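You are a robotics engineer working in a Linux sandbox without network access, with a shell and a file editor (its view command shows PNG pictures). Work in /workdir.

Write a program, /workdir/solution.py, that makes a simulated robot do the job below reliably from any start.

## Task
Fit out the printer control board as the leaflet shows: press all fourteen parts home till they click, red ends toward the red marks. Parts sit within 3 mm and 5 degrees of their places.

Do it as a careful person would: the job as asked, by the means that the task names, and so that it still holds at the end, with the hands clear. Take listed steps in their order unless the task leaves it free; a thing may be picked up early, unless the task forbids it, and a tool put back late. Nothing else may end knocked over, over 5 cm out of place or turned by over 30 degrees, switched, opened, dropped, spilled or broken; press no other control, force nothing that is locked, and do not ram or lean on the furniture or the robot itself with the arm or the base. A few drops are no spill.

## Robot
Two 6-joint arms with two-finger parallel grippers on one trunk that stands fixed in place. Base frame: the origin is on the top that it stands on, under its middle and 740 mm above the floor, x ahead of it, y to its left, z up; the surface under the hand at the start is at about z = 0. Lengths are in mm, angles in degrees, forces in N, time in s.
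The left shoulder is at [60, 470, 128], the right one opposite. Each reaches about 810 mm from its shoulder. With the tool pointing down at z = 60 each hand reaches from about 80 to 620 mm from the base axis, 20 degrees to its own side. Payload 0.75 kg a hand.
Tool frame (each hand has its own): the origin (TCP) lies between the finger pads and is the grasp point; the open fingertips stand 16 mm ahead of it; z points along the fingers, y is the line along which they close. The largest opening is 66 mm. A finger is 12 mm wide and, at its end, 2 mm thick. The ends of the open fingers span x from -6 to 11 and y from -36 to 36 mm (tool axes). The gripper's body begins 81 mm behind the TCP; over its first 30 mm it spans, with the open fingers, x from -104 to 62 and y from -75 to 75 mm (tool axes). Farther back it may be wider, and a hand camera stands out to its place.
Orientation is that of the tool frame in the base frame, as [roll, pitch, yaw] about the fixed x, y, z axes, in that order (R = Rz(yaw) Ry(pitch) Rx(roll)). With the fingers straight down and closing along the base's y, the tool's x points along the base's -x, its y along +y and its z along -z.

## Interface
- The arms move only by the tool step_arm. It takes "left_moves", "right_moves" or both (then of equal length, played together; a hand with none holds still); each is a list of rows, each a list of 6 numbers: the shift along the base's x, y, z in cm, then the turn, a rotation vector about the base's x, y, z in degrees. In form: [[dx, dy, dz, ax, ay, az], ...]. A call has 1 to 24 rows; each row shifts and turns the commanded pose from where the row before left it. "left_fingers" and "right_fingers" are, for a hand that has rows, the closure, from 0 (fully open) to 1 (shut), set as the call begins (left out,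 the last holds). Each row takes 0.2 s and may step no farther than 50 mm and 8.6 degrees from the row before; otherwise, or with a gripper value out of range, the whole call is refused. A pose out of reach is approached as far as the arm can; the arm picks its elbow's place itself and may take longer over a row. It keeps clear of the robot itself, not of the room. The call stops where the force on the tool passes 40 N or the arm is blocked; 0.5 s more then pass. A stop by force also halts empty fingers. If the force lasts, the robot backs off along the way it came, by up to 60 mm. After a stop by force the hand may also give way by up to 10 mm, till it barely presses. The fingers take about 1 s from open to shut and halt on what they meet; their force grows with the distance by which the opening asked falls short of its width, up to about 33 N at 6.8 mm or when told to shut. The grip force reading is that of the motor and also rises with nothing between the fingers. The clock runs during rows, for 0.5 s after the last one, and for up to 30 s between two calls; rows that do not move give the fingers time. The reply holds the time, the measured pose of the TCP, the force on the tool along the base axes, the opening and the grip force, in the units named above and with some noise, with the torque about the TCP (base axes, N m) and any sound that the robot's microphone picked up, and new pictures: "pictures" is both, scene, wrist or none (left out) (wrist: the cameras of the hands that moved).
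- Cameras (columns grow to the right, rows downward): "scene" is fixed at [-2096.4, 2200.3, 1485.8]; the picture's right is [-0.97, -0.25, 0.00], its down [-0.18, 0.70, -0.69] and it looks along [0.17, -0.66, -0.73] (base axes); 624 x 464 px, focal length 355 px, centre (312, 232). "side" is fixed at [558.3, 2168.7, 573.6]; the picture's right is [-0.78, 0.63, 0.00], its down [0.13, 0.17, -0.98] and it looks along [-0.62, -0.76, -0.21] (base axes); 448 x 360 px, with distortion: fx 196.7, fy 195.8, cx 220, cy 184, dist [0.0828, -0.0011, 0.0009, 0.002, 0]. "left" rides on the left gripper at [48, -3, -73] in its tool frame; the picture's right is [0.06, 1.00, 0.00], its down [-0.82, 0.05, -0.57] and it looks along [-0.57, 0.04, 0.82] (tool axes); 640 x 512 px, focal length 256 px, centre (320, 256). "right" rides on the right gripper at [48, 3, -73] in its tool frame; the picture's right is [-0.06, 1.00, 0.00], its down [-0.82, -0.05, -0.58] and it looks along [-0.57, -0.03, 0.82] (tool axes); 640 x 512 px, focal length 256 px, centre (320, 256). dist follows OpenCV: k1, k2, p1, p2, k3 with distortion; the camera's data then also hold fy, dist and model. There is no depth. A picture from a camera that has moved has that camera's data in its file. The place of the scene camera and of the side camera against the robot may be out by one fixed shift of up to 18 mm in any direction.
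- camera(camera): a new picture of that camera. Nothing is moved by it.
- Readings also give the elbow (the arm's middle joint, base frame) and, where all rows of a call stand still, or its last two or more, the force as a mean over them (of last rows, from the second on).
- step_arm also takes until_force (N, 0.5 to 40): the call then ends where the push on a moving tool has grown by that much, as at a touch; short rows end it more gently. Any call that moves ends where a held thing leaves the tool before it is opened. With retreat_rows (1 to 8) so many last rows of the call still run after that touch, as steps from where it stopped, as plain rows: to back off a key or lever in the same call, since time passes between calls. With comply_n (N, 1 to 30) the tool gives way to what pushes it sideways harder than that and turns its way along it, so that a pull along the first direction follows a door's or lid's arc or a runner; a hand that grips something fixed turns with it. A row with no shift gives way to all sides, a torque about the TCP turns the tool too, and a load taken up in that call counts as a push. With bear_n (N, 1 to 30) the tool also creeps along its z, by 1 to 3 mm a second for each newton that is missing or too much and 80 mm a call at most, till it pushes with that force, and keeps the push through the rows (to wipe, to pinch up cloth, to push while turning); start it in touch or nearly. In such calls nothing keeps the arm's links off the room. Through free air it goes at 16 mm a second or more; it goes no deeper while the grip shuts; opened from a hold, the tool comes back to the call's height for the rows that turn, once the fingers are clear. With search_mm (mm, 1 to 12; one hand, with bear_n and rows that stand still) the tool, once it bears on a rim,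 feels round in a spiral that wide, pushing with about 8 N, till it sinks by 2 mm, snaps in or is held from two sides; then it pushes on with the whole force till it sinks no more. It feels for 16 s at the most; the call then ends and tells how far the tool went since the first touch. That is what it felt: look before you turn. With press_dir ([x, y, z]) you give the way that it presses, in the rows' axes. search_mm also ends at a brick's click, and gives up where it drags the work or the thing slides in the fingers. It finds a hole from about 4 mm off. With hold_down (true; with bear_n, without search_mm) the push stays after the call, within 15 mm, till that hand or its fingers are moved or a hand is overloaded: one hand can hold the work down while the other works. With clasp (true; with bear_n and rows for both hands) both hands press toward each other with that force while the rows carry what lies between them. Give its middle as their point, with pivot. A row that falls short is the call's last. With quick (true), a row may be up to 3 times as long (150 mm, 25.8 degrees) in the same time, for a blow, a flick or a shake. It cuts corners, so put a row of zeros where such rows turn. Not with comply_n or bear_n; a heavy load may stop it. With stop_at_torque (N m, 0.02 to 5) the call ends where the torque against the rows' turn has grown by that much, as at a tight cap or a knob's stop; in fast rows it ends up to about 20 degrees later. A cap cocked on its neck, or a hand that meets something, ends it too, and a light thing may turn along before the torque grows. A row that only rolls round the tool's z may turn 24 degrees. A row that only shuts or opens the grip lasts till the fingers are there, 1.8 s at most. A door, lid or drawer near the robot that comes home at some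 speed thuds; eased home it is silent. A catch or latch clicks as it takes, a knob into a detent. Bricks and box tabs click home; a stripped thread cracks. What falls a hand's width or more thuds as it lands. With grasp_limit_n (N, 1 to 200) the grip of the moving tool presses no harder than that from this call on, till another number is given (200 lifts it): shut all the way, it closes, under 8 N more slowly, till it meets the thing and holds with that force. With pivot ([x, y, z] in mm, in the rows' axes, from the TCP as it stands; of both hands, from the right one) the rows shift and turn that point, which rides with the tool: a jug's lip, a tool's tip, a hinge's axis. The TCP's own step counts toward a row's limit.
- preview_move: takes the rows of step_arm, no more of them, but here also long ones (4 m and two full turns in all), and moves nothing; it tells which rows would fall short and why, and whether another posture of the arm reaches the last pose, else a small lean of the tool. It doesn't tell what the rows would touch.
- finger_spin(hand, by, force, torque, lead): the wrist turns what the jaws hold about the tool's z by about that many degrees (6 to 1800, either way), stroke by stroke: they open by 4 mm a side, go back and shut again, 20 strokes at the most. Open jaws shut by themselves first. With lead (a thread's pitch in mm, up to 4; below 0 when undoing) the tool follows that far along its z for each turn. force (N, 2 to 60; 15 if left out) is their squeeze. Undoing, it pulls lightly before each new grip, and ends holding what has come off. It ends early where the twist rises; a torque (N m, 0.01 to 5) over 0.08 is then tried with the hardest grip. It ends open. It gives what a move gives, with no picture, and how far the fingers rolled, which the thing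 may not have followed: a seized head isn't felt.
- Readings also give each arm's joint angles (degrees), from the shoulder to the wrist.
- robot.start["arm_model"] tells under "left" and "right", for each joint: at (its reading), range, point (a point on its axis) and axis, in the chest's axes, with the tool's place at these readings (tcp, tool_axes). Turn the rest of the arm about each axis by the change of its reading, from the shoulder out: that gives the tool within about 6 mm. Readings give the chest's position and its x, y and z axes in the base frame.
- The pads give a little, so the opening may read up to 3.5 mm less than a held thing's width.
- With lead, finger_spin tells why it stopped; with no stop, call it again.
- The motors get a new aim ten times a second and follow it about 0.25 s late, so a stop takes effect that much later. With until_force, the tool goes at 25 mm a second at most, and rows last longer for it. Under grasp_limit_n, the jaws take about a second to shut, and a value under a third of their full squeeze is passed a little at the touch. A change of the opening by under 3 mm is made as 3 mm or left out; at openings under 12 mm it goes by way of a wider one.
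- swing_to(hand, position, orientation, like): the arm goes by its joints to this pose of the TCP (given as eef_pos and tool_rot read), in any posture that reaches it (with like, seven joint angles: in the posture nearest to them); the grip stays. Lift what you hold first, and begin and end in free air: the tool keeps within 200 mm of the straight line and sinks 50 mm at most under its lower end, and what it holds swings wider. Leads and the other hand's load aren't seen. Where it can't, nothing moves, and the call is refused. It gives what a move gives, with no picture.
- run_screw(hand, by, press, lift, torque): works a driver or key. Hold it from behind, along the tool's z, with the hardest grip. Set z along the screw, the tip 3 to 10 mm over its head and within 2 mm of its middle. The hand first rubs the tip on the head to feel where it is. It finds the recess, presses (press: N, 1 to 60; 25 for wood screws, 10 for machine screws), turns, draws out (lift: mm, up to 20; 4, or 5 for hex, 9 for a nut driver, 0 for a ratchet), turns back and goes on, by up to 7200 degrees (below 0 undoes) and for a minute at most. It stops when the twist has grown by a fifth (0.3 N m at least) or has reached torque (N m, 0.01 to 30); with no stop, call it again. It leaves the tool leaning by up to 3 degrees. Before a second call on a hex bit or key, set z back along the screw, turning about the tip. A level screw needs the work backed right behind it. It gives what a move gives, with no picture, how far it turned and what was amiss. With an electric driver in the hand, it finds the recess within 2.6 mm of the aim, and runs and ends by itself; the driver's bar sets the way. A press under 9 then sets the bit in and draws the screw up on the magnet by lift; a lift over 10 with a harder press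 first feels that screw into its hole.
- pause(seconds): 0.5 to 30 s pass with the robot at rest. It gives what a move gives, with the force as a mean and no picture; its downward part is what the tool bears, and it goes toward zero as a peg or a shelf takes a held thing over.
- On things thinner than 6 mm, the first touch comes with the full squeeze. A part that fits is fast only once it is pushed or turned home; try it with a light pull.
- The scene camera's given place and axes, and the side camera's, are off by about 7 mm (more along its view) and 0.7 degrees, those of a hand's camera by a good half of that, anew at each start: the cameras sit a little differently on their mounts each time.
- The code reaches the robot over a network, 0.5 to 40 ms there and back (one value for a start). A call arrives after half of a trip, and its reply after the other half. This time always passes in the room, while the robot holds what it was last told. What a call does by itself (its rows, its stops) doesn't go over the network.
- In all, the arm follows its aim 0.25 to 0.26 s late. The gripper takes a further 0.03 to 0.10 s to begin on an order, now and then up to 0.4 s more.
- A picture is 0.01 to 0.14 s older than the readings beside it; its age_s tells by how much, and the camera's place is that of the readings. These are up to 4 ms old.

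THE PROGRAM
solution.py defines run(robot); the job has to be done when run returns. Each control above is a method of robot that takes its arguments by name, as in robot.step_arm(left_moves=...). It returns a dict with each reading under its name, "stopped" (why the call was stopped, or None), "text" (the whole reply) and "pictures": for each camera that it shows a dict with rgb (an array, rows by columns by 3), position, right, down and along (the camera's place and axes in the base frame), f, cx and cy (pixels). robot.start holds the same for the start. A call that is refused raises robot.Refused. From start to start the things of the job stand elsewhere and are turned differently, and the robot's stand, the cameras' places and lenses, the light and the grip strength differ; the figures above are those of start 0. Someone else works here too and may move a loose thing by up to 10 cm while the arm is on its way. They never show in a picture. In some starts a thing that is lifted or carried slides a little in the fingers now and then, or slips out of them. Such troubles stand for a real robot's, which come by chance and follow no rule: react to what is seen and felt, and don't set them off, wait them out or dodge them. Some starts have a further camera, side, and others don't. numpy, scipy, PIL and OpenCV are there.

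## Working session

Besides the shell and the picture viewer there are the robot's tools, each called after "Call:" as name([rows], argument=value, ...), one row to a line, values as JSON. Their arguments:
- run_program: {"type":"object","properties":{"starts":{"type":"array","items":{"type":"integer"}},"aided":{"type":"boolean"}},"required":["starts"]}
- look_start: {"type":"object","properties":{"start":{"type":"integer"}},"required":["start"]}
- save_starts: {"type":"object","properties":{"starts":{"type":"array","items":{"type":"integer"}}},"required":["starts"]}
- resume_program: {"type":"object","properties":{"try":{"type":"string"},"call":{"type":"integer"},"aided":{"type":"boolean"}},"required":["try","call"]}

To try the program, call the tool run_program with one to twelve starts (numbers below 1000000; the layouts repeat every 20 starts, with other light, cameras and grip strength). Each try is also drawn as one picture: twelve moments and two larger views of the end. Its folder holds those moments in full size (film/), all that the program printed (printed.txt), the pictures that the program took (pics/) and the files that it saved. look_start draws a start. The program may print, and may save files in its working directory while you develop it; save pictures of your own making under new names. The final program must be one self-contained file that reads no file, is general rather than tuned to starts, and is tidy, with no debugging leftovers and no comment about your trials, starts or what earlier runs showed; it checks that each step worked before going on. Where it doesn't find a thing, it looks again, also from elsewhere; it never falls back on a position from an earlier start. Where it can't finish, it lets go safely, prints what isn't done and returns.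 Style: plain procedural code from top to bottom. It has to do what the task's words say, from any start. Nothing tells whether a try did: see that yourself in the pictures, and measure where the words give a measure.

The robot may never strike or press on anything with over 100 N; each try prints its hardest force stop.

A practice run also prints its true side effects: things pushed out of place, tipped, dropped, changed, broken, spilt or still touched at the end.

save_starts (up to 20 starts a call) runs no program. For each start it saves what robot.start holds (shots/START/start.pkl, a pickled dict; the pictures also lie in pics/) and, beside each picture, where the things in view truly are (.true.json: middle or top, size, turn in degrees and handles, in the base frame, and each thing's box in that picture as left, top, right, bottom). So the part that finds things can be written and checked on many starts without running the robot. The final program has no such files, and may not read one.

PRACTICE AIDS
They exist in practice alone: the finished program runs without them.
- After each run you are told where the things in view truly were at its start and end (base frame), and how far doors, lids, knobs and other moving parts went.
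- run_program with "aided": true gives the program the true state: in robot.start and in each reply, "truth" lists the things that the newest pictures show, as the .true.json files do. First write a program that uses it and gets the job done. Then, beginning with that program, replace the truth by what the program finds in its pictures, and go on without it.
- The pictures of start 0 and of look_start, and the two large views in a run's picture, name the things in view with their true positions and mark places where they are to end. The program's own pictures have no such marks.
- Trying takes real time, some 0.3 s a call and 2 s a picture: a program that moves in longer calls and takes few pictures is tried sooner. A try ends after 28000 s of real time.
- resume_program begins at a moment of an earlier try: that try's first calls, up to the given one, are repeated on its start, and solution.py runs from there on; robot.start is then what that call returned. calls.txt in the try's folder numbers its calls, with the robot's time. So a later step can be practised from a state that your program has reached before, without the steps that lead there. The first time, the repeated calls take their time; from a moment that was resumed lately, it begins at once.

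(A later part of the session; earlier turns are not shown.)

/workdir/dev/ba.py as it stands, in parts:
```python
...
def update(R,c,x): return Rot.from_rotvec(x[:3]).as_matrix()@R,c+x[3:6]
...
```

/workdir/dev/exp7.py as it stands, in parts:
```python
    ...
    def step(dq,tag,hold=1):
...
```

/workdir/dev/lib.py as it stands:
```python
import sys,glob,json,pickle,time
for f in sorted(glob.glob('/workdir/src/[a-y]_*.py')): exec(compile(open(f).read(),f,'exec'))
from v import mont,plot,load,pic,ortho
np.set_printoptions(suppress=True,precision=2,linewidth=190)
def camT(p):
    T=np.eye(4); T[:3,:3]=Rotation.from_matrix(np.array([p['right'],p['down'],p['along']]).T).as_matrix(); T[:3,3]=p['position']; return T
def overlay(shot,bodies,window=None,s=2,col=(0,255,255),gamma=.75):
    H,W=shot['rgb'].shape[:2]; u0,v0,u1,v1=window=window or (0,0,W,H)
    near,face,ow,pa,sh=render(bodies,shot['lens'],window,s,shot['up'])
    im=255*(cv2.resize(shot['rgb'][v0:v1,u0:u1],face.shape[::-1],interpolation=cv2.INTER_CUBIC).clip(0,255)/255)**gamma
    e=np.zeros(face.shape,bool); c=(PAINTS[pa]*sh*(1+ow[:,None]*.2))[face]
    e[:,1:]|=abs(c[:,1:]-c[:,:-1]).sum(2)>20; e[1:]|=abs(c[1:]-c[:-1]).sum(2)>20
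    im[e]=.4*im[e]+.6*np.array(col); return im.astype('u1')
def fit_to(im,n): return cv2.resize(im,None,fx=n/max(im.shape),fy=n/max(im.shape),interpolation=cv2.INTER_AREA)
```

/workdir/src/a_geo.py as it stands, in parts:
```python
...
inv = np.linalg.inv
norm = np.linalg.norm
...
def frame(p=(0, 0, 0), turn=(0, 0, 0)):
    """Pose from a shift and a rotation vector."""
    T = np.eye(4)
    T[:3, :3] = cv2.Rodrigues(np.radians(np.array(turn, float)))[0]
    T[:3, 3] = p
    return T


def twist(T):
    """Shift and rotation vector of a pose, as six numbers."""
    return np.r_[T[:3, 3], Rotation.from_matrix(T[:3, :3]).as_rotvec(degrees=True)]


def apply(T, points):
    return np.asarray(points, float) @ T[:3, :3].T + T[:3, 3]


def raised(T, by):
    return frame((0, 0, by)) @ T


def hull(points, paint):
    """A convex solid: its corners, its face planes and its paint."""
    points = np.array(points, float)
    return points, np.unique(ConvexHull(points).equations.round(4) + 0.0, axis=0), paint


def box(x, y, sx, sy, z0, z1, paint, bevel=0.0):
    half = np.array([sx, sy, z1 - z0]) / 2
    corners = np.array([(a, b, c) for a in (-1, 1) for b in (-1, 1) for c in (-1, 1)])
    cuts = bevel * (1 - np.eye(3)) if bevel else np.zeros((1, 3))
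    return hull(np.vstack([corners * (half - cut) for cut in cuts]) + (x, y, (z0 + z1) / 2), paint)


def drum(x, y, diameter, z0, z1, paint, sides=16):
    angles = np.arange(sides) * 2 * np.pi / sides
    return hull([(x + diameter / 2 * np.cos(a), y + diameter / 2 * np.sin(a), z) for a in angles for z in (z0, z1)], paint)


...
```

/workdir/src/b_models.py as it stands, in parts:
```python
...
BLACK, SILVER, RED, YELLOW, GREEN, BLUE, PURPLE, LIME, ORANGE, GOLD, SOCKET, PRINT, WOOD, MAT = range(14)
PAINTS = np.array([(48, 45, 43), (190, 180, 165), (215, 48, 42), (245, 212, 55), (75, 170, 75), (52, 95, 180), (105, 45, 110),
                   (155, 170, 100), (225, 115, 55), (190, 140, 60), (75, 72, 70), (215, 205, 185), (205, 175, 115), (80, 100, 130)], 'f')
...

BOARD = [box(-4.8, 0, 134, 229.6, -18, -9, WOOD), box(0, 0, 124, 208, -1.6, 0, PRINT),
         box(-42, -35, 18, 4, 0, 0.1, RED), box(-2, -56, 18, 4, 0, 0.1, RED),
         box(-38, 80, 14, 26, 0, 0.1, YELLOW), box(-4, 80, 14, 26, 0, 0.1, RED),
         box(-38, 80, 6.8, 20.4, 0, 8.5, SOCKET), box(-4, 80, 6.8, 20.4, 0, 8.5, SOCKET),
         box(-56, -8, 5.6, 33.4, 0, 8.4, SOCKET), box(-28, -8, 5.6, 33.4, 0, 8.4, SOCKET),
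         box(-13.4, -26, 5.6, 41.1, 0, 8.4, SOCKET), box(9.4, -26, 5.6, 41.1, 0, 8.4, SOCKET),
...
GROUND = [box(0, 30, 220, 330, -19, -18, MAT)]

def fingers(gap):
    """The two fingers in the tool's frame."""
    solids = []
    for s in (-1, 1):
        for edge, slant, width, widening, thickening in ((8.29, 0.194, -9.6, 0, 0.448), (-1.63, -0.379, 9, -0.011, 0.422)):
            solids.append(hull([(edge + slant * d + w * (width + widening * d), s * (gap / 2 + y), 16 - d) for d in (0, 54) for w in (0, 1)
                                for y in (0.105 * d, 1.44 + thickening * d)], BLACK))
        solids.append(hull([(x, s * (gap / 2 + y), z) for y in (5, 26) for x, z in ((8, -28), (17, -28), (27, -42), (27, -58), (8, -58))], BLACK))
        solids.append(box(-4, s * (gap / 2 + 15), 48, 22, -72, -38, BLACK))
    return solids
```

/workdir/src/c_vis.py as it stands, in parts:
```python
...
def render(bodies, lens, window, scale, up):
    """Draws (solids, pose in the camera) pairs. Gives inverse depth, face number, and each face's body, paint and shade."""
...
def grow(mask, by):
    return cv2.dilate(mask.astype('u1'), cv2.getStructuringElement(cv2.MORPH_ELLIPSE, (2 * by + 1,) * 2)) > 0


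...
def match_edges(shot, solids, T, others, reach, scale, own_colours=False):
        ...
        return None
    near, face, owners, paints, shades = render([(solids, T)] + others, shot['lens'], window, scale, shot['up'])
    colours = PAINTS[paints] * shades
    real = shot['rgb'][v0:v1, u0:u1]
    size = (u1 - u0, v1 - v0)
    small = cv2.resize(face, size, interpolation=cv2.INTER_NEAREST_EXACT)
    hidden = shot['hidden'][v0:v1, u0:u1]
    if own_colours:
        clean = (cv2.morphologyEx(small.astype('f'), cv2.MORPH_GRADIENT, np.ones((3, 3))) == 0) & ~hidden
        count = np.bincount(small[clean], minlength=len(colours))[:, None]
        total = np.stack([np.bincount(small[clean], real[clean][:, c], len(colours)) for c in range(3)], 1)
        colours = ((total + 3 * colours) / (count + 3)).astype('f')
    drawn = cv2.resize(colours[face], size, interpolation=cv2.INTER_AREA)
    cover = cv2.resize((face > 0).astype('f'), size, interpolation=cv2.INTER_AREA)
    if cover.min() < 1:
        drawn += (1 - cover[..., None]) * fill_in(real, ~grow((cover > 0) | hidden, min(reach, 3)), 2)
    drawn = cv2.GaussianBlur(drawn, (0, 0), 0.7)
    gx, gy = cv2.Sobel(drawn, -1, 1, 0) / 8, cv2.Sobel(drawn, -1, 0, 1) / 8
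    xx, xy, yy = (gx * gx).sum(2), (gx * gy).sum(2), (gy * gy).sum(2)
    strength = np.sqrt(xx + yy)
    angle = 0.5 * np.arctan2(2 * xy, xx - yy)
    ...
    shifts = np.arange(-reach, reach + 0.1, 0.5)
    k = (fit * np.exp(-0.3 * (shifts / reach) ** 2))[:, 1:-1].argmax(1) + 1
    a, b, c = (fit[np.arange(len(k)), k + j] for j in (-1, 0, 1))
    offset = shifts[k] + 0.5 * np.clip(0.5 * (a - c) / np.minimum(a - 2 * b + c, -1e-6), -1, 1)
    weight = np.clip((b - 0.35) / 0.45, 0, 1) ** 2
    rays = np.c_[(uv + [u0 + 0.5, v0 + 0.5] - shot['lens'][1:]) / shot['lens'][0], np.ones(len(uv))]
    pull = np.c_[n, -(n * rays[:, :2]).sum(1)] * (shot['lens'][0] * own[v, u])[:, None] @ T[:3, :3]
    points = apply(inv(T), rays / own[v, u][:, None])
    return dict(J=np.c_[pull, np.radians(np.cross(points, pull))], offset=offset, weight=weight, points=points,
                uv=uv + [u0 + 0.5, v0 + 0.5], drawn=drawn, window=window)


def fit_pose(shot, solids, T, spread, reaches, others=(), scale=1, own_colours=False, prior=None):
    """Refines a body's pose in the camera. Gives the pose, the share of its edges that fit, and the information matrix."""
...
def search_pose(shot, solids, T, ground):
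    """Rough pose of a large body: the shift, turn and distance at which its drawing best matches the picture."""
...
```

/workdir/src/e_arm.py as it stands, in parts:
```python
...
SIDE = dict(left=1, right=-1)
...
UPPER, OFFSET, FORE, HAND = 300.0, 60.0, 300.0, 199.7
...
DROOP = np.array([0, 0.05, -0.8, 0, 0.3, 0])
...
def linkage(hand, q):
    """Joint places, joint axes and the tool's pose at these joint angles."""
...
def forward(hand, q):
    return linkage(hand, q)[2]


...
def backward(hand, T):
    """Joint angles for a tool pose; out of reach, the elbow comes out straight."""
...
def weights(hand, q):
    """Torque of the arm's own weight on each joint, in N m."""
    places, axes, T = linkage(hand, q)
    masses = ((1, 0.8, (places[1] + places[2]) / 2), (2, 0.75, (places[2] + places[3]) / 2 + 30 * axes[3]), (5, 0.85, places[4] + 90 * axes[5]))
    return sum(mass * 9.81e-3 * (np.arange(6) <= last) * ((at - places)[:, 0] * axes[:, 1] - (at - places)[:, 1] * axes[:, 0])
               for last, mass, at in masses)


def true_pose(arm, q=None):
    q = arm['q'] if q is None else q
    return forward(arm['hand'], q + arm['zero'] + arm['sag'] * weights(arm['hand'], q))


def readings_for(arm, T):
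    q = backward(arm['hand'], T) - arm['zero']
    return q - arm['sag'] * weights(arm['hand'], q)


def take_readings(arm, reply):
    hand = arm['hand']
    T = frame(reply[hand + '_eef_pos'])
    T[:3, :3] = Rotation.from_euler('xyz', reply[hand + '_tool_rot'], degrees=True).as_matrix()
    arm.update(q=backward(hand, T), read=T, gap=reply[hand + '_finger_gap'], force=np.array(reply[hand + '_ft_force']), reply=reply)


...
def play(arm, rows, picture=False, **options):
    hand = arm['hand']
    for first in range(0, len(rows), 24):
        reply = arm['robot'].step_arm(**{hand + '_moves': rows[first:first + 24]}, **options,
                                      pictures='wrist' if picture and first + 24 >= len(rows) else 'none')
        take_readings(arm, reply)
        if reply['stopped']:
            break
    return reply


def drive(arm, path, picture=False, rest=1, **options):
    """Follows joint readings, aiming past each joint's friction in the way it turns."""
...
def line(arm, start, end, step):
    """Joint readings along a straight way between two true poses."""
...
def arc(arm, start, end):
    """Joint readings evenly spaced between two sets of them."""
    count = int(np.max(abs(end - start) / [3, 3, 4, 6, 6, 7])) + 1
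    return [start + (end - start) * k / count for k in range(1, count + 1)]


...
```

```bash
cd /workdir && python3 - <<'EOF'
s=open('src/b_models.py').read()
a=s.index('PAINTS = '); b=s.index('BOARD = [')
s=s[:a]+'''PAINTS = np.array([(52, 48, 44), (195, 182, 162), (205, 50, 42), (250, 220, 55), (82, 168, 80), (58, 95, 175), (100, 48, 108),
                   (150, 165, 98), (210, 113, 48), (180, 130, 60), (75, 72, 70), (215, 205, 185), (205, 175, 115), (80, 100, 130)], 'f')


def header(count, y):
    """Two rows of pins with their plastic strips."""
    return ([box(0, s * y, 2.54 * count, 2.5, 5.6, 8.1, BLACK) for s in (-1, 1)]
            + [box((k - (count - 1) / 2) * 2.54, s * y, 0.7, 0.7, 0, 10.1, GOLD) for s in (-1, 1) for k in range(count)])


def fuse(paint):
    return dict(size=(19, 5.5, 19), key=paint, fine=[], depth=6.5, grips=[(0, 19, (0, 0, 13.5))],
                solids=[box(0, 0, 19, 5.5, 6.5, 19, paint, 0.7)] + [box(s * 4.55, 0, 5.1, 0.8, 0, 7, SILVER) for s in (-1, 1)])


# A part's frame has its origin at the pin tips, z up and x toward the red end. 'depth' is how far it goes into its
# socket; a grip is the axis that the fingers close along, the width there, and the place of the fingertips.
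KINDS = {
    'display': dict(size=(46, 32, 15.7), key=LIME, fine=header(12, 14), depth=5.6, grips=[(0, 46, (0, 0, 5)), (1, 32, (0, 0, 4))], solids=[
        box(0, 0, 46, 32, 8.1, 9.7, BLUE), box(-1.9, 0, 38.2, 23, 9.7, 15.55, BLACK), box(-1.9, 0, 35, 20.2, 15.55, 15.7, LIME),
        box(20.6, 0, 4.6, 18, 9.7, 12.3, RED)]),
    'processor': dict(size=(53, 26, 13.6), key=RED, fine=header(15, 11.5), depth=5.6, grips=[(0, 53, (-0.4, 0, 5)), (1, 26, (0, 0, 4))], solids=[
        box(0, 0, 52, 26, 8.1, 9.7, BLACK), box(6.1, 0, 18, 17.2, 9.7, 13, SILVER), box(22.3, 0, 6.9, 18, 9.7, 11.5, RED),
        box(-23.1, 0, 7.6, 8.8, 9.7, 13.6, SILVER)]),
    'driver': dict(size=(20.5, 15.5, 22.9), key=BLUE, fine=header(8, 6.35), depth=5.6, grips=[(1, 10.1, (-1, 0, 13.5)), (0, 12.7, (-1.7, 0, 16))], solids=[
        box(0, 0, 20.5, 15.5, 8.1, 9.7, PURPLE), box(-1.7, 0, 12.7, 10.1, 9.7, 11.9, BLUE), box(7.9, 0, 4.3, 9.3, 9.7, 12.4, RED),
        *[box(-1.7, 2.25 * k, 12.7, 1.1, 11.9, 22.9, BLUE) for k in range(-2, 3)]]),
    'relay': dict(size=(22, 16, 30), key=BLUE, fine=[], depth=8, grips=[(0, 22, (0, 0, 16)), (1, 16, (0, 0, 16))], solids=[
        box(0, 0, 22, 16, 8, 30, BLUE, 0.8), *[box(6 * s, 0, 0.8, 6, 0, 8, GOLD) for s in (-1, 1)]]),
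    'yellow fuse': fuse(YELLOW),
    'red fuse': fuse(RED),
    'knob': dict(size=(18, 18, 16.3), key=SILVER, fine=[], depth=10, grips=[(0, 18, (0, 0, 6))], solids=[
        drum(0, 0, 17.8, 0, 16, BLACK), drum(0, 0, 14.2, 16, 16.3, SILVER)]),
    'terminal': dict(size=(17, 14, 24.5), key=GREEN, fine=[], depth=8, grips=[(0, 17, (0, 0, 15)), (1, 14, (0, 0, 15))], solids=[
        box(0, 0, 17, 14, 8, 24, GREEN, 0.5), box(0, 0, 14.8, 7, 0, 9, GREEN, 0.5),
        *[box(5.1 * k, 4.6 * s, 2.85, 2.85, 24, 24.6 if s else 24.1, ORANGE if s else BLACK) for k in (-1, 0, 1) for s in (-1, 0, 1)]])}

# The board's frame has its origin in the middle of the printed face, x toward the drivers and y toward the fuses.
# The sockets in the leaflet's order: the kind of part, the middle of the mouth, and the part's turn.
SOCKETS = [('display', (-42, -8, 8.4), -90), ('processor', (-2, -26, 8.4), -90),
           *[('driver', (34, y, 8.4), 180) for y in (75, 37, -1, -39)],
           ('relay', (-10, 42, 10), 90), ('relay', (-42, 42, 10), 90), ('yellow fuse', (-38, 80, 8.5), 90), ('red fuse', (-4, 80, 8.5), 90),
           ('knob', (-42, -52, 20), 0), *[('terminal', (x, -84, 10), 90) for x in (40, 2, -36)]]
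BOARD_HEIGHT = 20
'''+s[b:]
a=s.index('def fingers(gap)')
s=s[:a]+'''def fingers(gap):
    """The fingers' four bars, in the tool's frame."""
    return [hull([(edge + slant * d + w * (width + widening * d), s * (gap / 2 + y), 16 - d) for d in (0, 54) for w in (0, 1)
                  for y in (0.105 * d, 1.44 + thickening * d)], BLACK)
            for s in (-1, 1) for edge, slant, width, widening, thickening in ((8.29, 0.194, -9.6, 0, 0.448), (-1.63, -0.379, 9, -0.011, 0.422))]


def knuckles(gap):
    """The fingers' roots, drawn generously."""
    return ([hull([(x, s * (gap / 2 + y), z) for y in (3, 26) for x, z in ((6, -26), (17, -26), (28, -42), (28, -58), (6, -58))], BLACK) for s in (-1, 1)]
            + [box(-6, s * (gap / 2 + 14), 50, 24, -72, -34, BLACK) for s in (-1, 1)])
'''
open('src/b_models.py','w').write(s)

s=open('src/a_geo.py').read()
s+='''

def moved(solids, T):
    return [(apply(T, points), planes @ inv(T), paint) for points, planes, paint in solids]


def loosely(T, point, shift, turn):
    """Spread of a pose in its own frame, from spreads of a shift and of a turn about one of its points along the outer axes."""
    A = np.zeros((6, 6))
    A[:3, :3] = A[3:, 3:] = T[:3, :3].T
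    A[:3, 3:] = np.radians(np.cross(np.array(point, float), T[:3, :3])).T
    return A @ np.diag(np.r_[shift, turn] ** 2.0) @ A.T
'''
open('src/a_geo.py','w').write(s)

s=open('src/c_vis.py').read()
a=s.index("        clean = (cv2.morph"); b=s.index("    drawn = cv2.resize(colours[face]")
s=s[:a]+'''        clean = cv2.morphologyEx(small.astype('f'), cv2.MORPH_GRADIENT, np.ones((3, 3))) == 0
        trust = (np.where(clean, 1, 0.15) * (small > 0) * ~hidden).ravel()
        count = np.bincount(small.ravel(), trust, len(colours))[:, None]
        total = np.stack([np.bincount(small.ravel(), trust * real[..., c].ravel(), len(colours)) for c in range(3)], 1)
        alike = (paints[:, None] == paints) & (owners[:, None] == owners)
        colours = colours * (alike @ total + 8 * colours) / (alike @ (count * colours) + 8 * colours + 1e-3)
        colours = ((total + 3 * colours) / (count + 3)).astype('f')
'''+s[b:]
s=s.replace('''    return dict(J=np.c_[pull, np.radians(np.cross(points, pull))], offset=offset, weight=weight, points=points,
                uv=uv + [u0 + 0.5, v0 + 0.5], drawn=drawn, window=window)''','''    return dict(J=np.c_[pull, np.radians(np.cross(points, pull))], offset=offset, weight=weight,
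                drawn=drawn, real=real, inside=(own > 0) & ~hidden)''')
open('src/c_vis.py','w').write(s)

s=open('src/e_arm.py').read()
s=s.replace('''    return forward(arm['hand'], q + arm['zero'] + arm['sag'] * weights(arm['hand'], q))''','''    return forward(arm['hand'], q + arm['zero'] + arm['sag'] * weights(arm['hand'], q)) @ arm['tool']''')
s=s.replace("q = backward(arm['hand'], T) - arm['zero']","q = backward(arm['hand'], T @ inv(arm['tool'])) - arm['zero']")
s=s.replace('''        take_readings(arm, reply)
        if reply['stopped']:
            break''','''        for each in arm['both']:
            take_readings(each, reply)
            if reply['stopped']:
                each['aim'] = each['q']
        if reply['stopped']:
            break''')
s=s.replace('''    if reply['stopped']:
        arm['aim'] = arm['q'].copy()
        return False''','''    if reply['stopped']:
        return False''')
open('src/e_arm.py','w').write(s)
EOF
cat > src/f_space.py <<'EOF'


# Keeping clear of things.

TIP = np.array([3.3, 0, 16])


def lattice(low, high, step):
    """Points on the faces of a box."""
    axes = [np.linspace(a, b, int((b - a) / step) + 2) for a, b in zip(low, high)]
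    points = np.stack(np.meshgrid(*axes), -1).reshape(-1, 3)
    return points[((points == low) | (points == high)).any(1)]


BODY = np.vstack([lattice((-28, -75, -100), (16, 75, -70), 16), lattice((-105, -22, -128), (-60, 22, -78), 16),
                  lattice((38, -7, -92), (62, 7, -68), 13), lattice((-35, -35, -235), (35, 35, -110), 36)])
FINGER = np.array([(x, y, 16 - d) for d in (0, 3, 6, 10, 14, 19, 25, 32, 40, 50, 60)
                   for x in np.linspace(-1.6 - 0.38 * d, 8.3 + 0.194 * d + 7 * (d > 55), 4) for y in (0.105 * d, min(1.5 + 0.44 * d, 24))])


def finger_points(gap):
    return np.vstack([(FINGER + (0, gap / 2, 0)) * (1, s, 1) for s in (-1, 1)])


def bounds(solids, T):
    """The boxes round some solids, each as the inverse of its middle's pose and its half sizes."""
    return [(inv(T @ frame((s[0].min(0) + s[0].max(0)) / 2)), np.ptp(s[0], axis=0) / 2) for s in solids]


def part_bounds(kind, T):
    size = np.array(KINDS[kind]['size'])
    return [(inv(T @ frame((0, 0, size[2] / 2))), size / 2)]


def obstacles(job, but=None):
    """Boxes round the board, the parts and the mast."""
    boxes = bounds([s for s in BOARD if np.ptp(s[0][:, 2]) > 1], job['board'])
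    boxes += bounds([box(0, 0, 100, 100, 0, 80, BLACK), box(-40, 0, 130, 50, 80, 400, BLACK)], np.eye(4))
    for kind, T in job['seated'].values():
        boxes += part_bounds(kind, job['board'] @ T)
    for part in job['loose']:
        if part is not but:
            boxes += part_bounds(part['kind'], part['pose'])
    return np.array([b[0] for b in boxes]), np.array([b[1] for b in boxes])


def floor_of(job):
    return job['board'][2, 3] - BOARD_HEIGHT


def distances(boxes, points):
    """How far each point is from the nearest box."""
    poses, halves = boxes
    low, high = points.min(0), points.max(0)
    centres = -np.einsum('bji,bj->bi', poses[:, :3, :3], poses[:, :3, 3])
    near = norm(centres - np.clip(centres, low, high), axis=1) < norm(halves, axis=1) + 30
    if not near.any():
        return np.full(len(points), 30.0)
    beyond = abs(points @ poses[near, :3, :3].transpose(0, 2, 1) + poses[near, None, :3, 3]) - halves[near, None]
    return np.minimum((norm(np.maximum(beyond, 0), axis=2) + np.minimum(beyond.max(2), 0)).min(0), 30)


def from_leaflet(job, points):
    """How far each point is in front of the plane that the leaflet leans in."""
    x, y, z = apply(inv(job['board']), points).T
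    return 0.81 * (job['leaflet'] - x) + 0.59 * (z + BOARD_HEIGHT)


def room(job, boxes, T, gap):
    """The least room round the fingers, and round the rest of the hand."""
    tips, body = apply(T, finger_points(gap)), apply(T, BODY)
    body_room = min(distances(boxes, body).min(), from_leaflet(job, body).min(), body[:, 2].min() - floor_of(job) - 3)
    low = body[body[:, 2] < floor_of(job) + 40]
    if len(low):
        body_room = min(body_room, np.maximum(on_map(job['free'], low), low[:, 2] - floor_of(job) - 25).min())
    return distances(boxes, tips).min(), body_room


def strain(q):
    """Grows as a joint nears the end of its range; over 1 the pose is not to be used."""
    return max((50 - q[2]) / 22, (q[1] - 55) / 11, (q[4] - 105) / 15, (25 - q[4]) / 15, (abs(q[5]) - 150) / 16, (abs(q[3]) - 120) / 40,
               (q[2] - 150) / 15, (abs(q[0]) - 100) / 20, 0)


def drawn_in(arm, T):
    """The pose, shifted toward the shoulder as far as the arm's reach asks."""
    wrist = T[:3, 3] - HAND * T[:3, 2] - [60, 470 * SIDE[arm['hand']], 128]
    over = 1 - np.sqrt(max(590 ** 2 - wrist[2] ** 2, 1)) / norm(wrist[:2])
    return frame((*(-max(over, 0) * wrist[:2]), 0)) @ T


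def travel(job, arm, T, picture=False, **options):
    """Takes the hand up, across and down to a pose, above everything on the table."""
    boxes, now = obstacles(job), true_pose(arm)
    outline = np.vstack([finger_points(66), BODY])
    best = None
    for height in (85, 115, 150, 200):
        a, b = (drawn_in(arm, raised(P, max(0, floor_of(job) + height - apply(P, outline)[:, 2].min()))) for P in (now, T))
        across = arc(arm, readings_for(arm, a), readings_for(arm, b))
        points = np.vstack([apply(true_pose(arm, q), outline[::3]) for q in across])
        margin = min(distances(boxes, points[points[:, 0] < 120]).min() if points[:, 0].min() < 120 else 30,
                     from_leaflet(job, points).min(), points[:, 2].min() - floor_of(job) - 55)
        if best is None or margin > best[0] + 2:
            best = margin, line(arm, now, a, 14) + across + line(arm, b, T, 14)
        if margin > 20:
            break
    return drive(arm, best[1], picture, 3 if picture else 1, **options)


def downward(place, yaw, tilt=0, roll=0):
    """A tool pose with its fingers down and its fingertips at a place."""
    return frame(place, (0, 0, yaw)) @ frame(turn=(0, 180 + tilt, 0)) @ frame(turn=(roll, 0, 0)) @ frame(-TIP)


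def park(job, arm):
    home = downward((215, 400 * SIDE[arm['hand']], 220), 0)
    if norm(true_pose(arm)[:3, 3] - home[:3, 3]) > 60:
        travel(job, arm, home)


def take_turn(job, arm):
    """Gets the other arm out of this one's way."""
    for other in arm['both']:
        if other is not arm:
            park(job, other)


# A map of the table, in cells.

CELL, MAP_CORNER, MAP_SHAPE = 2.0, np.array([-100.0, -600.0]), (400, 600)
MAP_PLACES = np.moveaxis(np.indices(MAP_SHAPE), 0, -1) * CELL + MAP_CORNER


def on_map(table, points):
    cells = np.clip(np.round((points[..., :2] - MAP_CORNER) / CELL), 0, np.array(MAP_SHAPE) - 1).astype(int)
    return table[cells[..., 0], cells[..., 1]]
EOF
cat > src/g_calib.py <<'EOF'


# Pictures, and measuring the arms against the board.

def take_shot(arm):
    """The picture in the last reply."""
    picture = arm['reply']['pictures'][arm['hand']]
    rgb, f, cx, cy = picture['rgb'], picture['f'], picture['cx'], picture['cy']
    if picture.get('dist') is not None:
        lenses = [np.array([[f, 0, cx - 0.5], [0, fy, cy - 0.5], [0, 0, 1.0]]) for fy in (picture.get('fy', f), f)]
        rgb = cv2.undistort(rgb, lenses[0], np.array(picture['dist'], float), None, lenses[1])
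    return place_shot(arm, dict(rgb=rgb.astype('f'), lens=np.array([f, cx, cy], float), q=arm['q'], gap=arm['gap']))


def look(arm):
    play(arm, [[0.0] * 6], picture=True)
    return take_shot(arm)


def cover_of(shot, bodies):
    height, width = shot['rgb'].shape[:2]
    face = render(bodies, shot['lens'], (0, 0, width, height), 0.5, shot['up'])[1]
    return cv2.resize((face > 0).astype('u1'), (width, height), interpolation=cv2.INTER_NEAREST) > 0


def place_shot(arm, shot):
    """Sets where the camera was and what the fingers hide."""
    shot['pose'] = true_pose(arm, shot['q']) @ arm['mount']
    shot['up'] = shot['pose'][2, :3]
    shot['hidden'] = grow(cover_of(shot, [(fingers(shot['gap']) + knuckles(shot['gap']), inv(arm['mount']))]), 3)
    return shot


def measure_mount(arm, shots):
    """Finds the camera's place on the hand from the fingers' outline in these pictures."""
    T = inv(arm['mount'])
    dark = [cv2.resize(np.clip(1 - np.ptp(s['rgb'], axis=2) / 14, -1, 1).clip(max=np.clip((100 - s['rgb'].max(2)) / 25, -1, 1)),
                       None, fx=0.5, fy=0.5, interpolation=cv2.INTER_AREA) for s in shots]
    found = []
    for along in range(-24, 25, 3):
        guess = frame((0, 0, along)) @ T
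        match = 0
        for shot, darkness in zip(shots, dark):
            height, width = shot['hidden'].shape
            drawn = (render([(fingers(shot['gap']), guess)], shot['lens'], (0, 0, width, height), 0.5, shot['up'])[1] > 0).astype('f')
            outline = drawn - cv2.GaussianBlur(drawn, (0, 0), 5)
            match = match + cv2.matchTemplate(np.pad(darkness, 14, 'edge'), outline, cv2.TM_CCORR) / norm(outline)
        _, score, _, at = cv2.minMaxLoc(match)
        found.append((score, frame((*(2 * (np.array(at) - 14) / shots[0]['lens'][0] * apply(guess, (0, 0, -5))[2]), 0)) @ guess))
    T = max(found, key=lambda f: f[0])[1]
    for reaches in ((12, 8, 5), (4, 3, 2), (2, 2)):
        total, weighted = np.diag(np.full(6, 0.01)), np.zeros(6)
        for shot in shots:
            bare = dict(shot, hidden=grow(cover_of(shot, [(knuckles(shot['gap']), T)]), 4))
            fitted, score, information = fit_pose(bare, fingers(shot['gap']), T, [3, 3, 3, 2, 2, 2], reaches, own_colours=True)
            total, weighted = total + information * score, weighted + information * score @ twist(inv(T) @ fitted)
        x = np.linalg.solve(total, weighted)
        T = T @ frame(x[:3], x[3:])
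    arm['mount'] = inv(T)


def turn_columns(T, places, axes):
    """How a pose moves, in its own frame, for a degree about each of these axes."""
    return np.c_[np.radians(np.cross(axes, T[:3, 3] - places)) @ T[:3, :3], axes @ T[:3, :3]].T


def calibrate(job):
    """Fits the joints' zeros, their sag, the tools' offsets and the board's place to all sights of the board."""
    spread = np.r_[[300, 300, 1.5, 0.1, 0.1, 30], [3, 1.5, 1.5, 3, 3, 3, 0.01, 0.05, 0.15, 0.2, 0.2, 0.01, 1, 1, 1.5, 0.5, 0.5, 0.5] * 2]
    for _ in range(4):
        board = job['board']
        H = np.diag(spread ** -2)
        b = H @ np.concatenate([[0, 0, BOARD_HEIGHT - board[2, 3], *-twist(board)[3:5], 0]]
                               + [np.r_[-arm['zero'], SAG - arm['sag'], -twist(arm['tool'])] for arm in job['arms']])
        for index, q, seen, weight in job['sights']:
            arm = job['arms'][index]
            load, tool = weights(arm['hand'], q), true_pose(arm, q)
            places, axes, _ = linkage(arm['hand'], q + arm['zero'] + arm['sag'] * load)
            miss = twist(inv(board) @ tool @ arm['mount'] @ seen)
            joints = turn_columns(board, places, axes)
            J = np.zeros((6, len(spread)))
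            J[:, :6] = np.eye(6)
            J[:, 6 + 18 * index:24 + 18 * index] = -np.c_[joints, joints * load, np.vstack([board[:3, :3].T @ tool[:3, :3], np.zeros((3, 3))]),
                                                         turn_columns(board, tool[:3, 3], tool[:3, :3].T)]
            weight = weight / (1 + miss @ weight @ miss / 30) ** (0.5 * (len(job['sights']) > 4))
            H, b = H + J.T @ weight @ J, b + J.T @ weight @ miss
        x = np.linalg.solve(H, b)
        job['board'] = board @ frame(x[:3], x[3:6])
        for arm, y in zip(job['arms'], x[6:].reshape(2, 18)):
            arm.update(zero=arm['zero'] + y[:6], sag=arm['sag'] + y[6:12], tool=arm['tool'] @ frame(y[12:15], y[15:]))


def board_solids(job):
    return BOARD + [solid for kind, T in job['seated'].values() for solid in moved(KINDS[kind]['solids'], T)]


def sight_board(job, arm, shot, guesses, reaches, spread):
    """Fits the board in a picture and keeps the sight for calibration. Gives its pose in the camera, or None."""
    best = None, 0, None
    for guess in guesses:
        best = max(best, fit_pose(shot, board_solids(job), guess, spread, reaches), key=lambda fit: fit[1])
        if best[1] > 0.6:
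            break
    if best[1] < 0.42:
        return None
    noise = inv(best[2] + np.diag(np.array(spread) ** -2.0) / 100) + np.diag([0.5, 0.5, 0.5, 0.15, 0.15, 0.1]) ** 2
    job['sights'].append((int(arm is job['arms'][1]), shot['q'], best[0], inv(noise)))
    return best[0]


def search_board(job, arm, shot, places):
    guesses = [ranked[k] for ranked in [search_pose(shot, BOARD, inv(shot['pose']) @ T, GROUND) for T in places] for k in range(min(2, len(ranked)))]
    seen = sight_board(job, arm, shot, guesses, (12, 8, 5, 3, 2), [30, 30, 30, 8, 8, 8])
    if seen is not None:
        if len(job['sights']) == 1:
            found = twist(shot['pose'] @ seen)
            job['board'] = frame((*found[:2], BOARD_HEIGHT), (0, 0, found[5]))
        calibrate(job)
    return seen is not None


def viewing(arm, target, distance, yaw, tilt, roll=0, slant=20):
    """The tool pose from which the camera has a place at this distance, so many degrees off the fingers' direction."""
    T = downward((0, 0, 0), yaw, tilt, roll)
    ray = np.array([-np.sin(np.radians(slant)), 0, np.cos(np.radians(slant))])
    return frame(target - apply(T, arm['mount'][:3, 3] + distance * ray)) @ T


def usable_view(job, arm, boxes, T, height):
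    return (strain(backward(arm['hand'], T) - arm['zero']) < 0.8 and apply(T, finger_points(66))[:, 2].min() > floor_of(job) + height
            and min(room(job, boxes, T, 66)) > 20)


def find_board(job, arm):
    """Looks over the table till the board is seen."""
    side = SIDE[arm['hand']]
    for x, y, yaw in ((340, 110, 0), (280, 160, 0), (300, 260, 0), (220, 60, 0)):
        travel(job, arm, drawn_in(arm, downward((x, y * side, 190), yaw)), picture=True)
        shot = take_shot(arm)
        places = [job['board']] if job['sights'] else [frame((x - 15, y * side + dy, BOARD_HEIGHT)) for dy in (0, -100, 100, -200, 200, -300, 300)]
        if search_board(job, arm, shot, places):
            return True
    return False


def measure_arm(job, arm):
    """Finds the camera's mount and the board, then views the board from postures that differ widely."""
    shots = []
    for closure, x in ((0.6, 290), (0.0, 330)):
        travel(job, arm, drawn_in(arm, downward((x, 130 * SIDE[arm['hand']], 200), 0, -8)), picture=True, **{arm['hand'] + '_fingers': closure})
        shots.append(take_shot(arm))
    measure_mount(arm, shots)
    if not find_board(job, arm):
        return False
    boxes, views, used = obstacles(job), [], [arm['q']]
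    for distance in (190, 230, 280, 340, 400):
        views += [T for yaw in range(0, 360, 30) for tilt in (-30, -10, 10) for roll in (-20, 0, 20)
                  for T in [viewing(arm, job['board'][:3, 3], distance, yaw, tilt, roll)] if usable_view(job, arm, boxes, T, 90)]
        if len(views) > 25:
            break
    for _ in range(min(6, len(views))):
        T = views.pop(int(np.argmax([min(norm((backward(arm['hand'], T) - q) * (2, 2, 1, 1, 1, 0.4)) for q in used) for T in views])))
        travel(job, arm, T, picture=True)
        used.append(arm['q'])
        shot = take_shot(arm)
        shots.append(shot)
        search_board(job, arm, shot, [job['board']])
    before = arm['mount']
    measure_mount(arm, shots)
    arm['tool'] = arm['tool'] @ before @ inv(arm['mount'])
    calibrate(job)
    return True


def new_job(robot):
    arms = []
    for hand in SIDE:
        arm = dict(hand=hand, robot=robot, both=arms, zero=np.zeros(6), sag=SAG, tool=np.eye(4))
        take_readings(arm, robot.start)
        picture = robot.start['pictures'][hand]
        camera = frame(picture['position'])
        camera[:3, :3] = Rotation.from_matrix(np.array([picture['right'], picture['down'], picture['along']]).T).as_matrix()
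        arm.update(aim=arm['q'] + DROOP, mount=inv(arm['read']) @ camera)
        arms.append(arm)
    return dict(arms=arms, board=frame((330, 0, BOARD_HEIGHT)), sights=[], seated={}, loose=[], leaflet=155.0, free=np.zeros(MAP_SHAPE, 'f'))
EOF
sed -i 's/^DROOP = .*/&\nSAG = np.array([0, 0, 0, 0.35, 0.35, 0])/' src/e_arm.py
cat > dev/z_log.py <<'EOF'


import pickle, time
np.set_printoptions(suppress=True, precision=2, linewidth=200)
LOG = dict(shots=[], moves=[], notes=[]); COUNT = dict(pics=0, calls=0)
def wrap(name):
    def deco(fn):
        inner = globals()[name]; globals()[name] = lambda *a, **k: fn(inner, *a, **k)
    return deco
def state_of(job):
    return dict(board=job['board'], leaflet=job['leaflet'], seated=dict(job['seated']), loose=[dict(p) for p in job['loose']], arms=[{k: a[k] for k in ('hand', 'zero', 'sag', 'tool', 'mount')} for a in job['arms']])
JOB = []
@wrap('new_job')
def _(inner, robot):
    JOB.append(inner(robot)); step = robot.step_arm
    class R:
        Refused = robot.Refused; start = robot.start
        def step_arm(self, **k):
            COUNT['calls'] += 1; return step(**k)
    for a in JOB[0]['arms']: a['robot'] = R()
    return JOB[0]
@wrap('take_shot')
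def _(inner, arm):
    s = inner(arm); s['n'] = len(LOG['shots'])
    LOG['shots'].append(dict(n=s['n'], call=COUNT['calls'], hand=arm['hand'], q=s['q'], gap=s['gap'], lens=s['lens'], pose=s['pose'], t=arm['reply']['time'], truth=arm['reply'].get('truth'), state=state_of(JOB[0]), png=cv2.imencode('.png', arm['reply']['pictures'][arm['hand']]['rgb'])[1]))
    return s
@wrap('drive')
def _(inner, arm, path, *a, **k):
    q0, aim0, t0 = arm['q'], arm['aim'], arm['reply']['time']; r = inner(arm, path, *a, **k)
    LOG['moves'].append(dict(hand=arm['hand'], q0=q0, aim0=aim0, path=np.array(path), q=arm['q'], aim=arm['aim'], t0=t0, t=arm['reply']['time'], F=arm['force'], ok=r, call=COUNT['calls']))
    if not r: print('  STOP', COUNT['calls'], arm['hand'], arm['reply']['stopped'][:110])
    return r
@wrap('run')
def _(inner, robot):
    t0 = time.process_time()
    try: inner(robot)
    finally:
        LOG['final'] = state_of(JOB[0]); LOG['job'] = {k: v for k, v in JOB[0].items() if k != 'arms'}; pickle.dump(LOG, open('log.pkl', 'wb')); print('cpu', round(time.process_time() - t0), 'pics', len(LOG['shots']))
EOF
cat > dev/x_calib.py <<'EOF'


def run(robot):
    job = new_job(robot)
    for arm in job['arms'][::-1]:
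        take_turn(job, arm); m0 = arm['mount']
        print(measure_arm(job, arm), len(job['sights']), 'mount', twist(inv(m0) @ arm['mount']))
    print('board', twist(job['board']))
    for a in job['arms']: print(a['zero'], a['sag'], twist(a['tool']))
    print(np.std([twist(inv(job['board']) @ true_pose(job['arms'][i], q) @ job['arms'][i]['mount'] @ s) for i, q, s, w in job['sights']], 0))
EOF
cat > mk <<'EOF'
#!/bin/bash
# mk [extra dev files...] : builds solution.py
cd /workdir; cat src/[a-y]_*.py "$@" > solution.py; python3 -m py_compile solution.py && wc -l solution.py
EOF
chmod +x mk; ./mk dev/x_calib.py dev/z_log.py; ./py - <<'EOF'
from lib import *
T=frame((5,6,7),(20,30,40)); c=np.array([1.,2,10]); S=loosely(T,c,(0,0,0),(0,0,3)); w,v=np.linalg.eigh(S); x=v[:,-1]*3; print(apply(T@frame(x[:3],x[3:]),c)-apply(T,c), twist(T@frame(x[:3],x[3:])@inv(T))[3:], len(BODY),len(FINGER))
EOF
```

```text
981 solution.py
[-0.01 -0.    0.  ] [-0.    0.   -2.99] 250 88
```

Call:
run_program(starts=[0,5], aided=true)

```text
start 0: the program ran to its end; ended at 88 s after 21 calls; force stops 0; side effects: none; picture: runs/011_start0/film.png
truly, at the start (base frame, mm): stepper driver middle [431.0, 158.0, 14.0], turned -162.0 degrees; stepper driver middle [467.0, -51.0, 14.0], turned -103.0 degrees; red fuse middle [323.0, -194.0, 4.0], turned -13.0 degrees; plug-in relay middle [410.0, 279.0, 17.0], turned -4.0 degrees; plug-in relay middle [443.0, 115.0, 10.0], turned -60.0 degrees; terminal block middle [428.0, -181.0, 14.0], turned -18.0 degrees; processor module middle [260.0, -212.0, 8.0], turned -70.0 degrees; scrap tray middle [350.0, 383.0, 13.0], turned -90.0 degrees; leaflet middle [602.0, 40.0, 133.0], turned -90.0 degrees; worn gear middle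 [405.0, 538.0, 9.0], turned -90.0 degrees; leaflet middle [619.0, 568.0, 133.0], turned -90.0 degrees
truly, at the end (base frame, mm): stepper driver middle [467.0, -51.0, 14.0], turned -103.0 degrees; stepper driver middle [242.0, 254.0, 14.0], turned 36.0 degrees; yellow fuse middle [187.0, 56.0, 5.0], turned 93.0 degrees; plug-in relay middle [443.0, 115.0, 10.0], turned -60.0 degrees; terminal block middle [238.0, -166.0, 11.0], turned -90.0 degrees; terminal block middle [428.0, -181.0, 14.0], turned -18.0 degrees; terminal block middle [42.0, -104.0, 12.0], turned 127.0 degrees; processor module middle [260.0, -212.0, 8.0], turned -70.0 degrees; display module middle [126.0, -37.0, 8.0], turned -43.0 degrees; menu knob middle [222.0, 1.0, 10.0], turned 46.0 degrees; leaflet middle [602.0, 40.0, 133.0], turned -90.0 degrees; scrap tray middle [350.0, 383.0, 13.0], turned -90.0 degrees
False 0 mount [-4.29  2.08 -3.19  0.02 -0.63 -0.16]
True 7 mount [-0.53  0.53 14.13  0.68  0.05 -0.06]
board [355.06  56.09  20.22  -0.04   0.05   1.1 ]
[-0.01  0.27 -0.14  3.69 -0.14 -1.18] [ 0.   -0.01 -0.04  0.35  0.31  0.  ] [-0.06  0.11  0.96  0.25 -0.12 -0.03]
[0. 0. 0. 0. 0. 0.] [0.   0.   0.   0.35 0.35 0.  ] [0. 0. 0. 0. 0. 0.]
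[0.16 0.17 0.13 0.04 0.12 0.04]
cpu 16 pics 15

start 5: the program ran to its end; ended at 113 s after 28 calls; force stops 0; side effects: none; picture: runs/011_start5/film.png
truly, at the start (base frame, mm): stepper driver middle [450.0, -28.0, 14.0], turned -115.0 degrees; stepper driver middle [414.0, 185.0, 14.0], turned -7.0 degrees; red fuse middle [411.0, -287.0, 5.0], turned 86.0 degrees; terminal block middle [342.0, -183.0, 14.0], turned 142.0 degrees; terminal block middle [443.0, -163.0, 14.0], turned -80.0 degrees; processor module middle [277.0, -322.0, 7.0], turned 48.0 degrees; display module middle [352.0, -308.0, 8.0], turned 86.0 degrees; worn gear middle [405.0, 438.0, 9.0], turned -90.0 degrees; leaflet middle [619.0, 468.0, 133.0], turned -90.0 degrees; cooling fan middle [380.0, 588.0, 7.0], turned -90.0 degrees; scrap tray middle [350.0, 283.0, 13.0], turned -90.0 degrees
truly, at the end (base frame, mm): stepper driver middle [150.0, -144.0, 12.0], turned 80.0 degrees; stepper driver middle [244.0, -141.0, 14.0], turned -144.0 degrees; stepper driver middle [450.0, -28.0, 14.0], turned -115.0 degrees; red fuse middle [411.0, -287.0, 5.0], turned 86.0 degrees; plug-in relay middle [432.0, 72.0, 17.0], turned -42.0 degrees; yellow fuse middle [209.0, -295.0, 4.0], turned -35.0 degrees; terminal block middle [342.0, -183.0, 14.0], turned 142.0 degrees; terminal block middle [443.0, -163.0, 14.0], turned -80.0 degrees; processor module middle [277.0, -322.0, 7.0], turned 48.0 degrees; display module middle [352.0, -308.0, 8.0], turned 86.0 degrees; scrap tray middle [350.0, 283.0, 13.0], turned -90.0 degrees; leaflet middle [619.0, -52.0, 133.0], turned -90.0 degrees
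True 7 mount [-0.69  1.4   2.22  0.35 -0.63 -0.19]
True 14 mount [-0.   -2.09  6.69  0.31  0.26  0.19]
board [341.73 -51.67  18.41   0.01   0.25  -0.39]
[-1.99  0.93 -0.78  4.8   0.39  0.32] [ 0.    0.01 -0.02  0.41  0.35  0.  ] [-0.15 -0.24  0.82 -0.   -0.08  0.01]
[-0.78  0.38 -0.37  1.9   1.53 -0.2 ] [ 0.   -0.01  0.01  0.28  0.36  0.  ] [ 0.09  0.06  0.63 -0.28 -0.12 -0.01]
[0.22 0.3  0.28 0.17 0.32 0.08]
cpu 12 pics 18
```

```bash
cd /workdir && ls && ls src dev runs && wc -l src/* && cat mk py
```

```text
__pycache__
dev
mk
pics
py
runs
shots
solution.py
src
start0
dev:
an8.py
an9.py
an9b.py
arm.py
ba.py
ba3.pkl
base.py
board_ba.py
board_ba2.py
board_ba3.py
boot.py
dv.py
exp10.py
exp5.py
exp6.py
exp7.py
finger.pkl
finger_fit.py
kin.py
layouts.py
lib.py
models.py
orth.py
part_fit.py
partviews.py
pfit.py
stiff.py
t_find0.py
v.py
vis.py
x_calib.py
z_log.py

runs:
002_start1
003_start0
004_start0
005_start0
005_start3
006_start0
007_start0
008_start0
008_start3
009_start12
010_start0
011_start0
011_start5

src:
a_geo.py
b_models.py
c_vis.py
d_find.py
e_arm.py
f_space.py
g_calib.py
   69 src/a_geo.py
   75 src/b_models.py
  181 src/c_vis.py
  124 src/d_find.py
  163 src/e_arm.py
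  136 src/f_space.py
  185 src/g_calib.py
  933 total
#!/bin/bash
# mk [extra dev files...] : builds solution.py
cd /workdir; cat src/[a-y]_*.py "$@" > solution.py; python3 -m py_compile solution.py && wc -l solution.py
#!/bin/bash
export PYTHONPATH=/workdir/dev:$PYTHONPATH OMP_NUM_THREADS=1 OPENBLAS_NUM_THREADS=1
exec python3 "$@"
```

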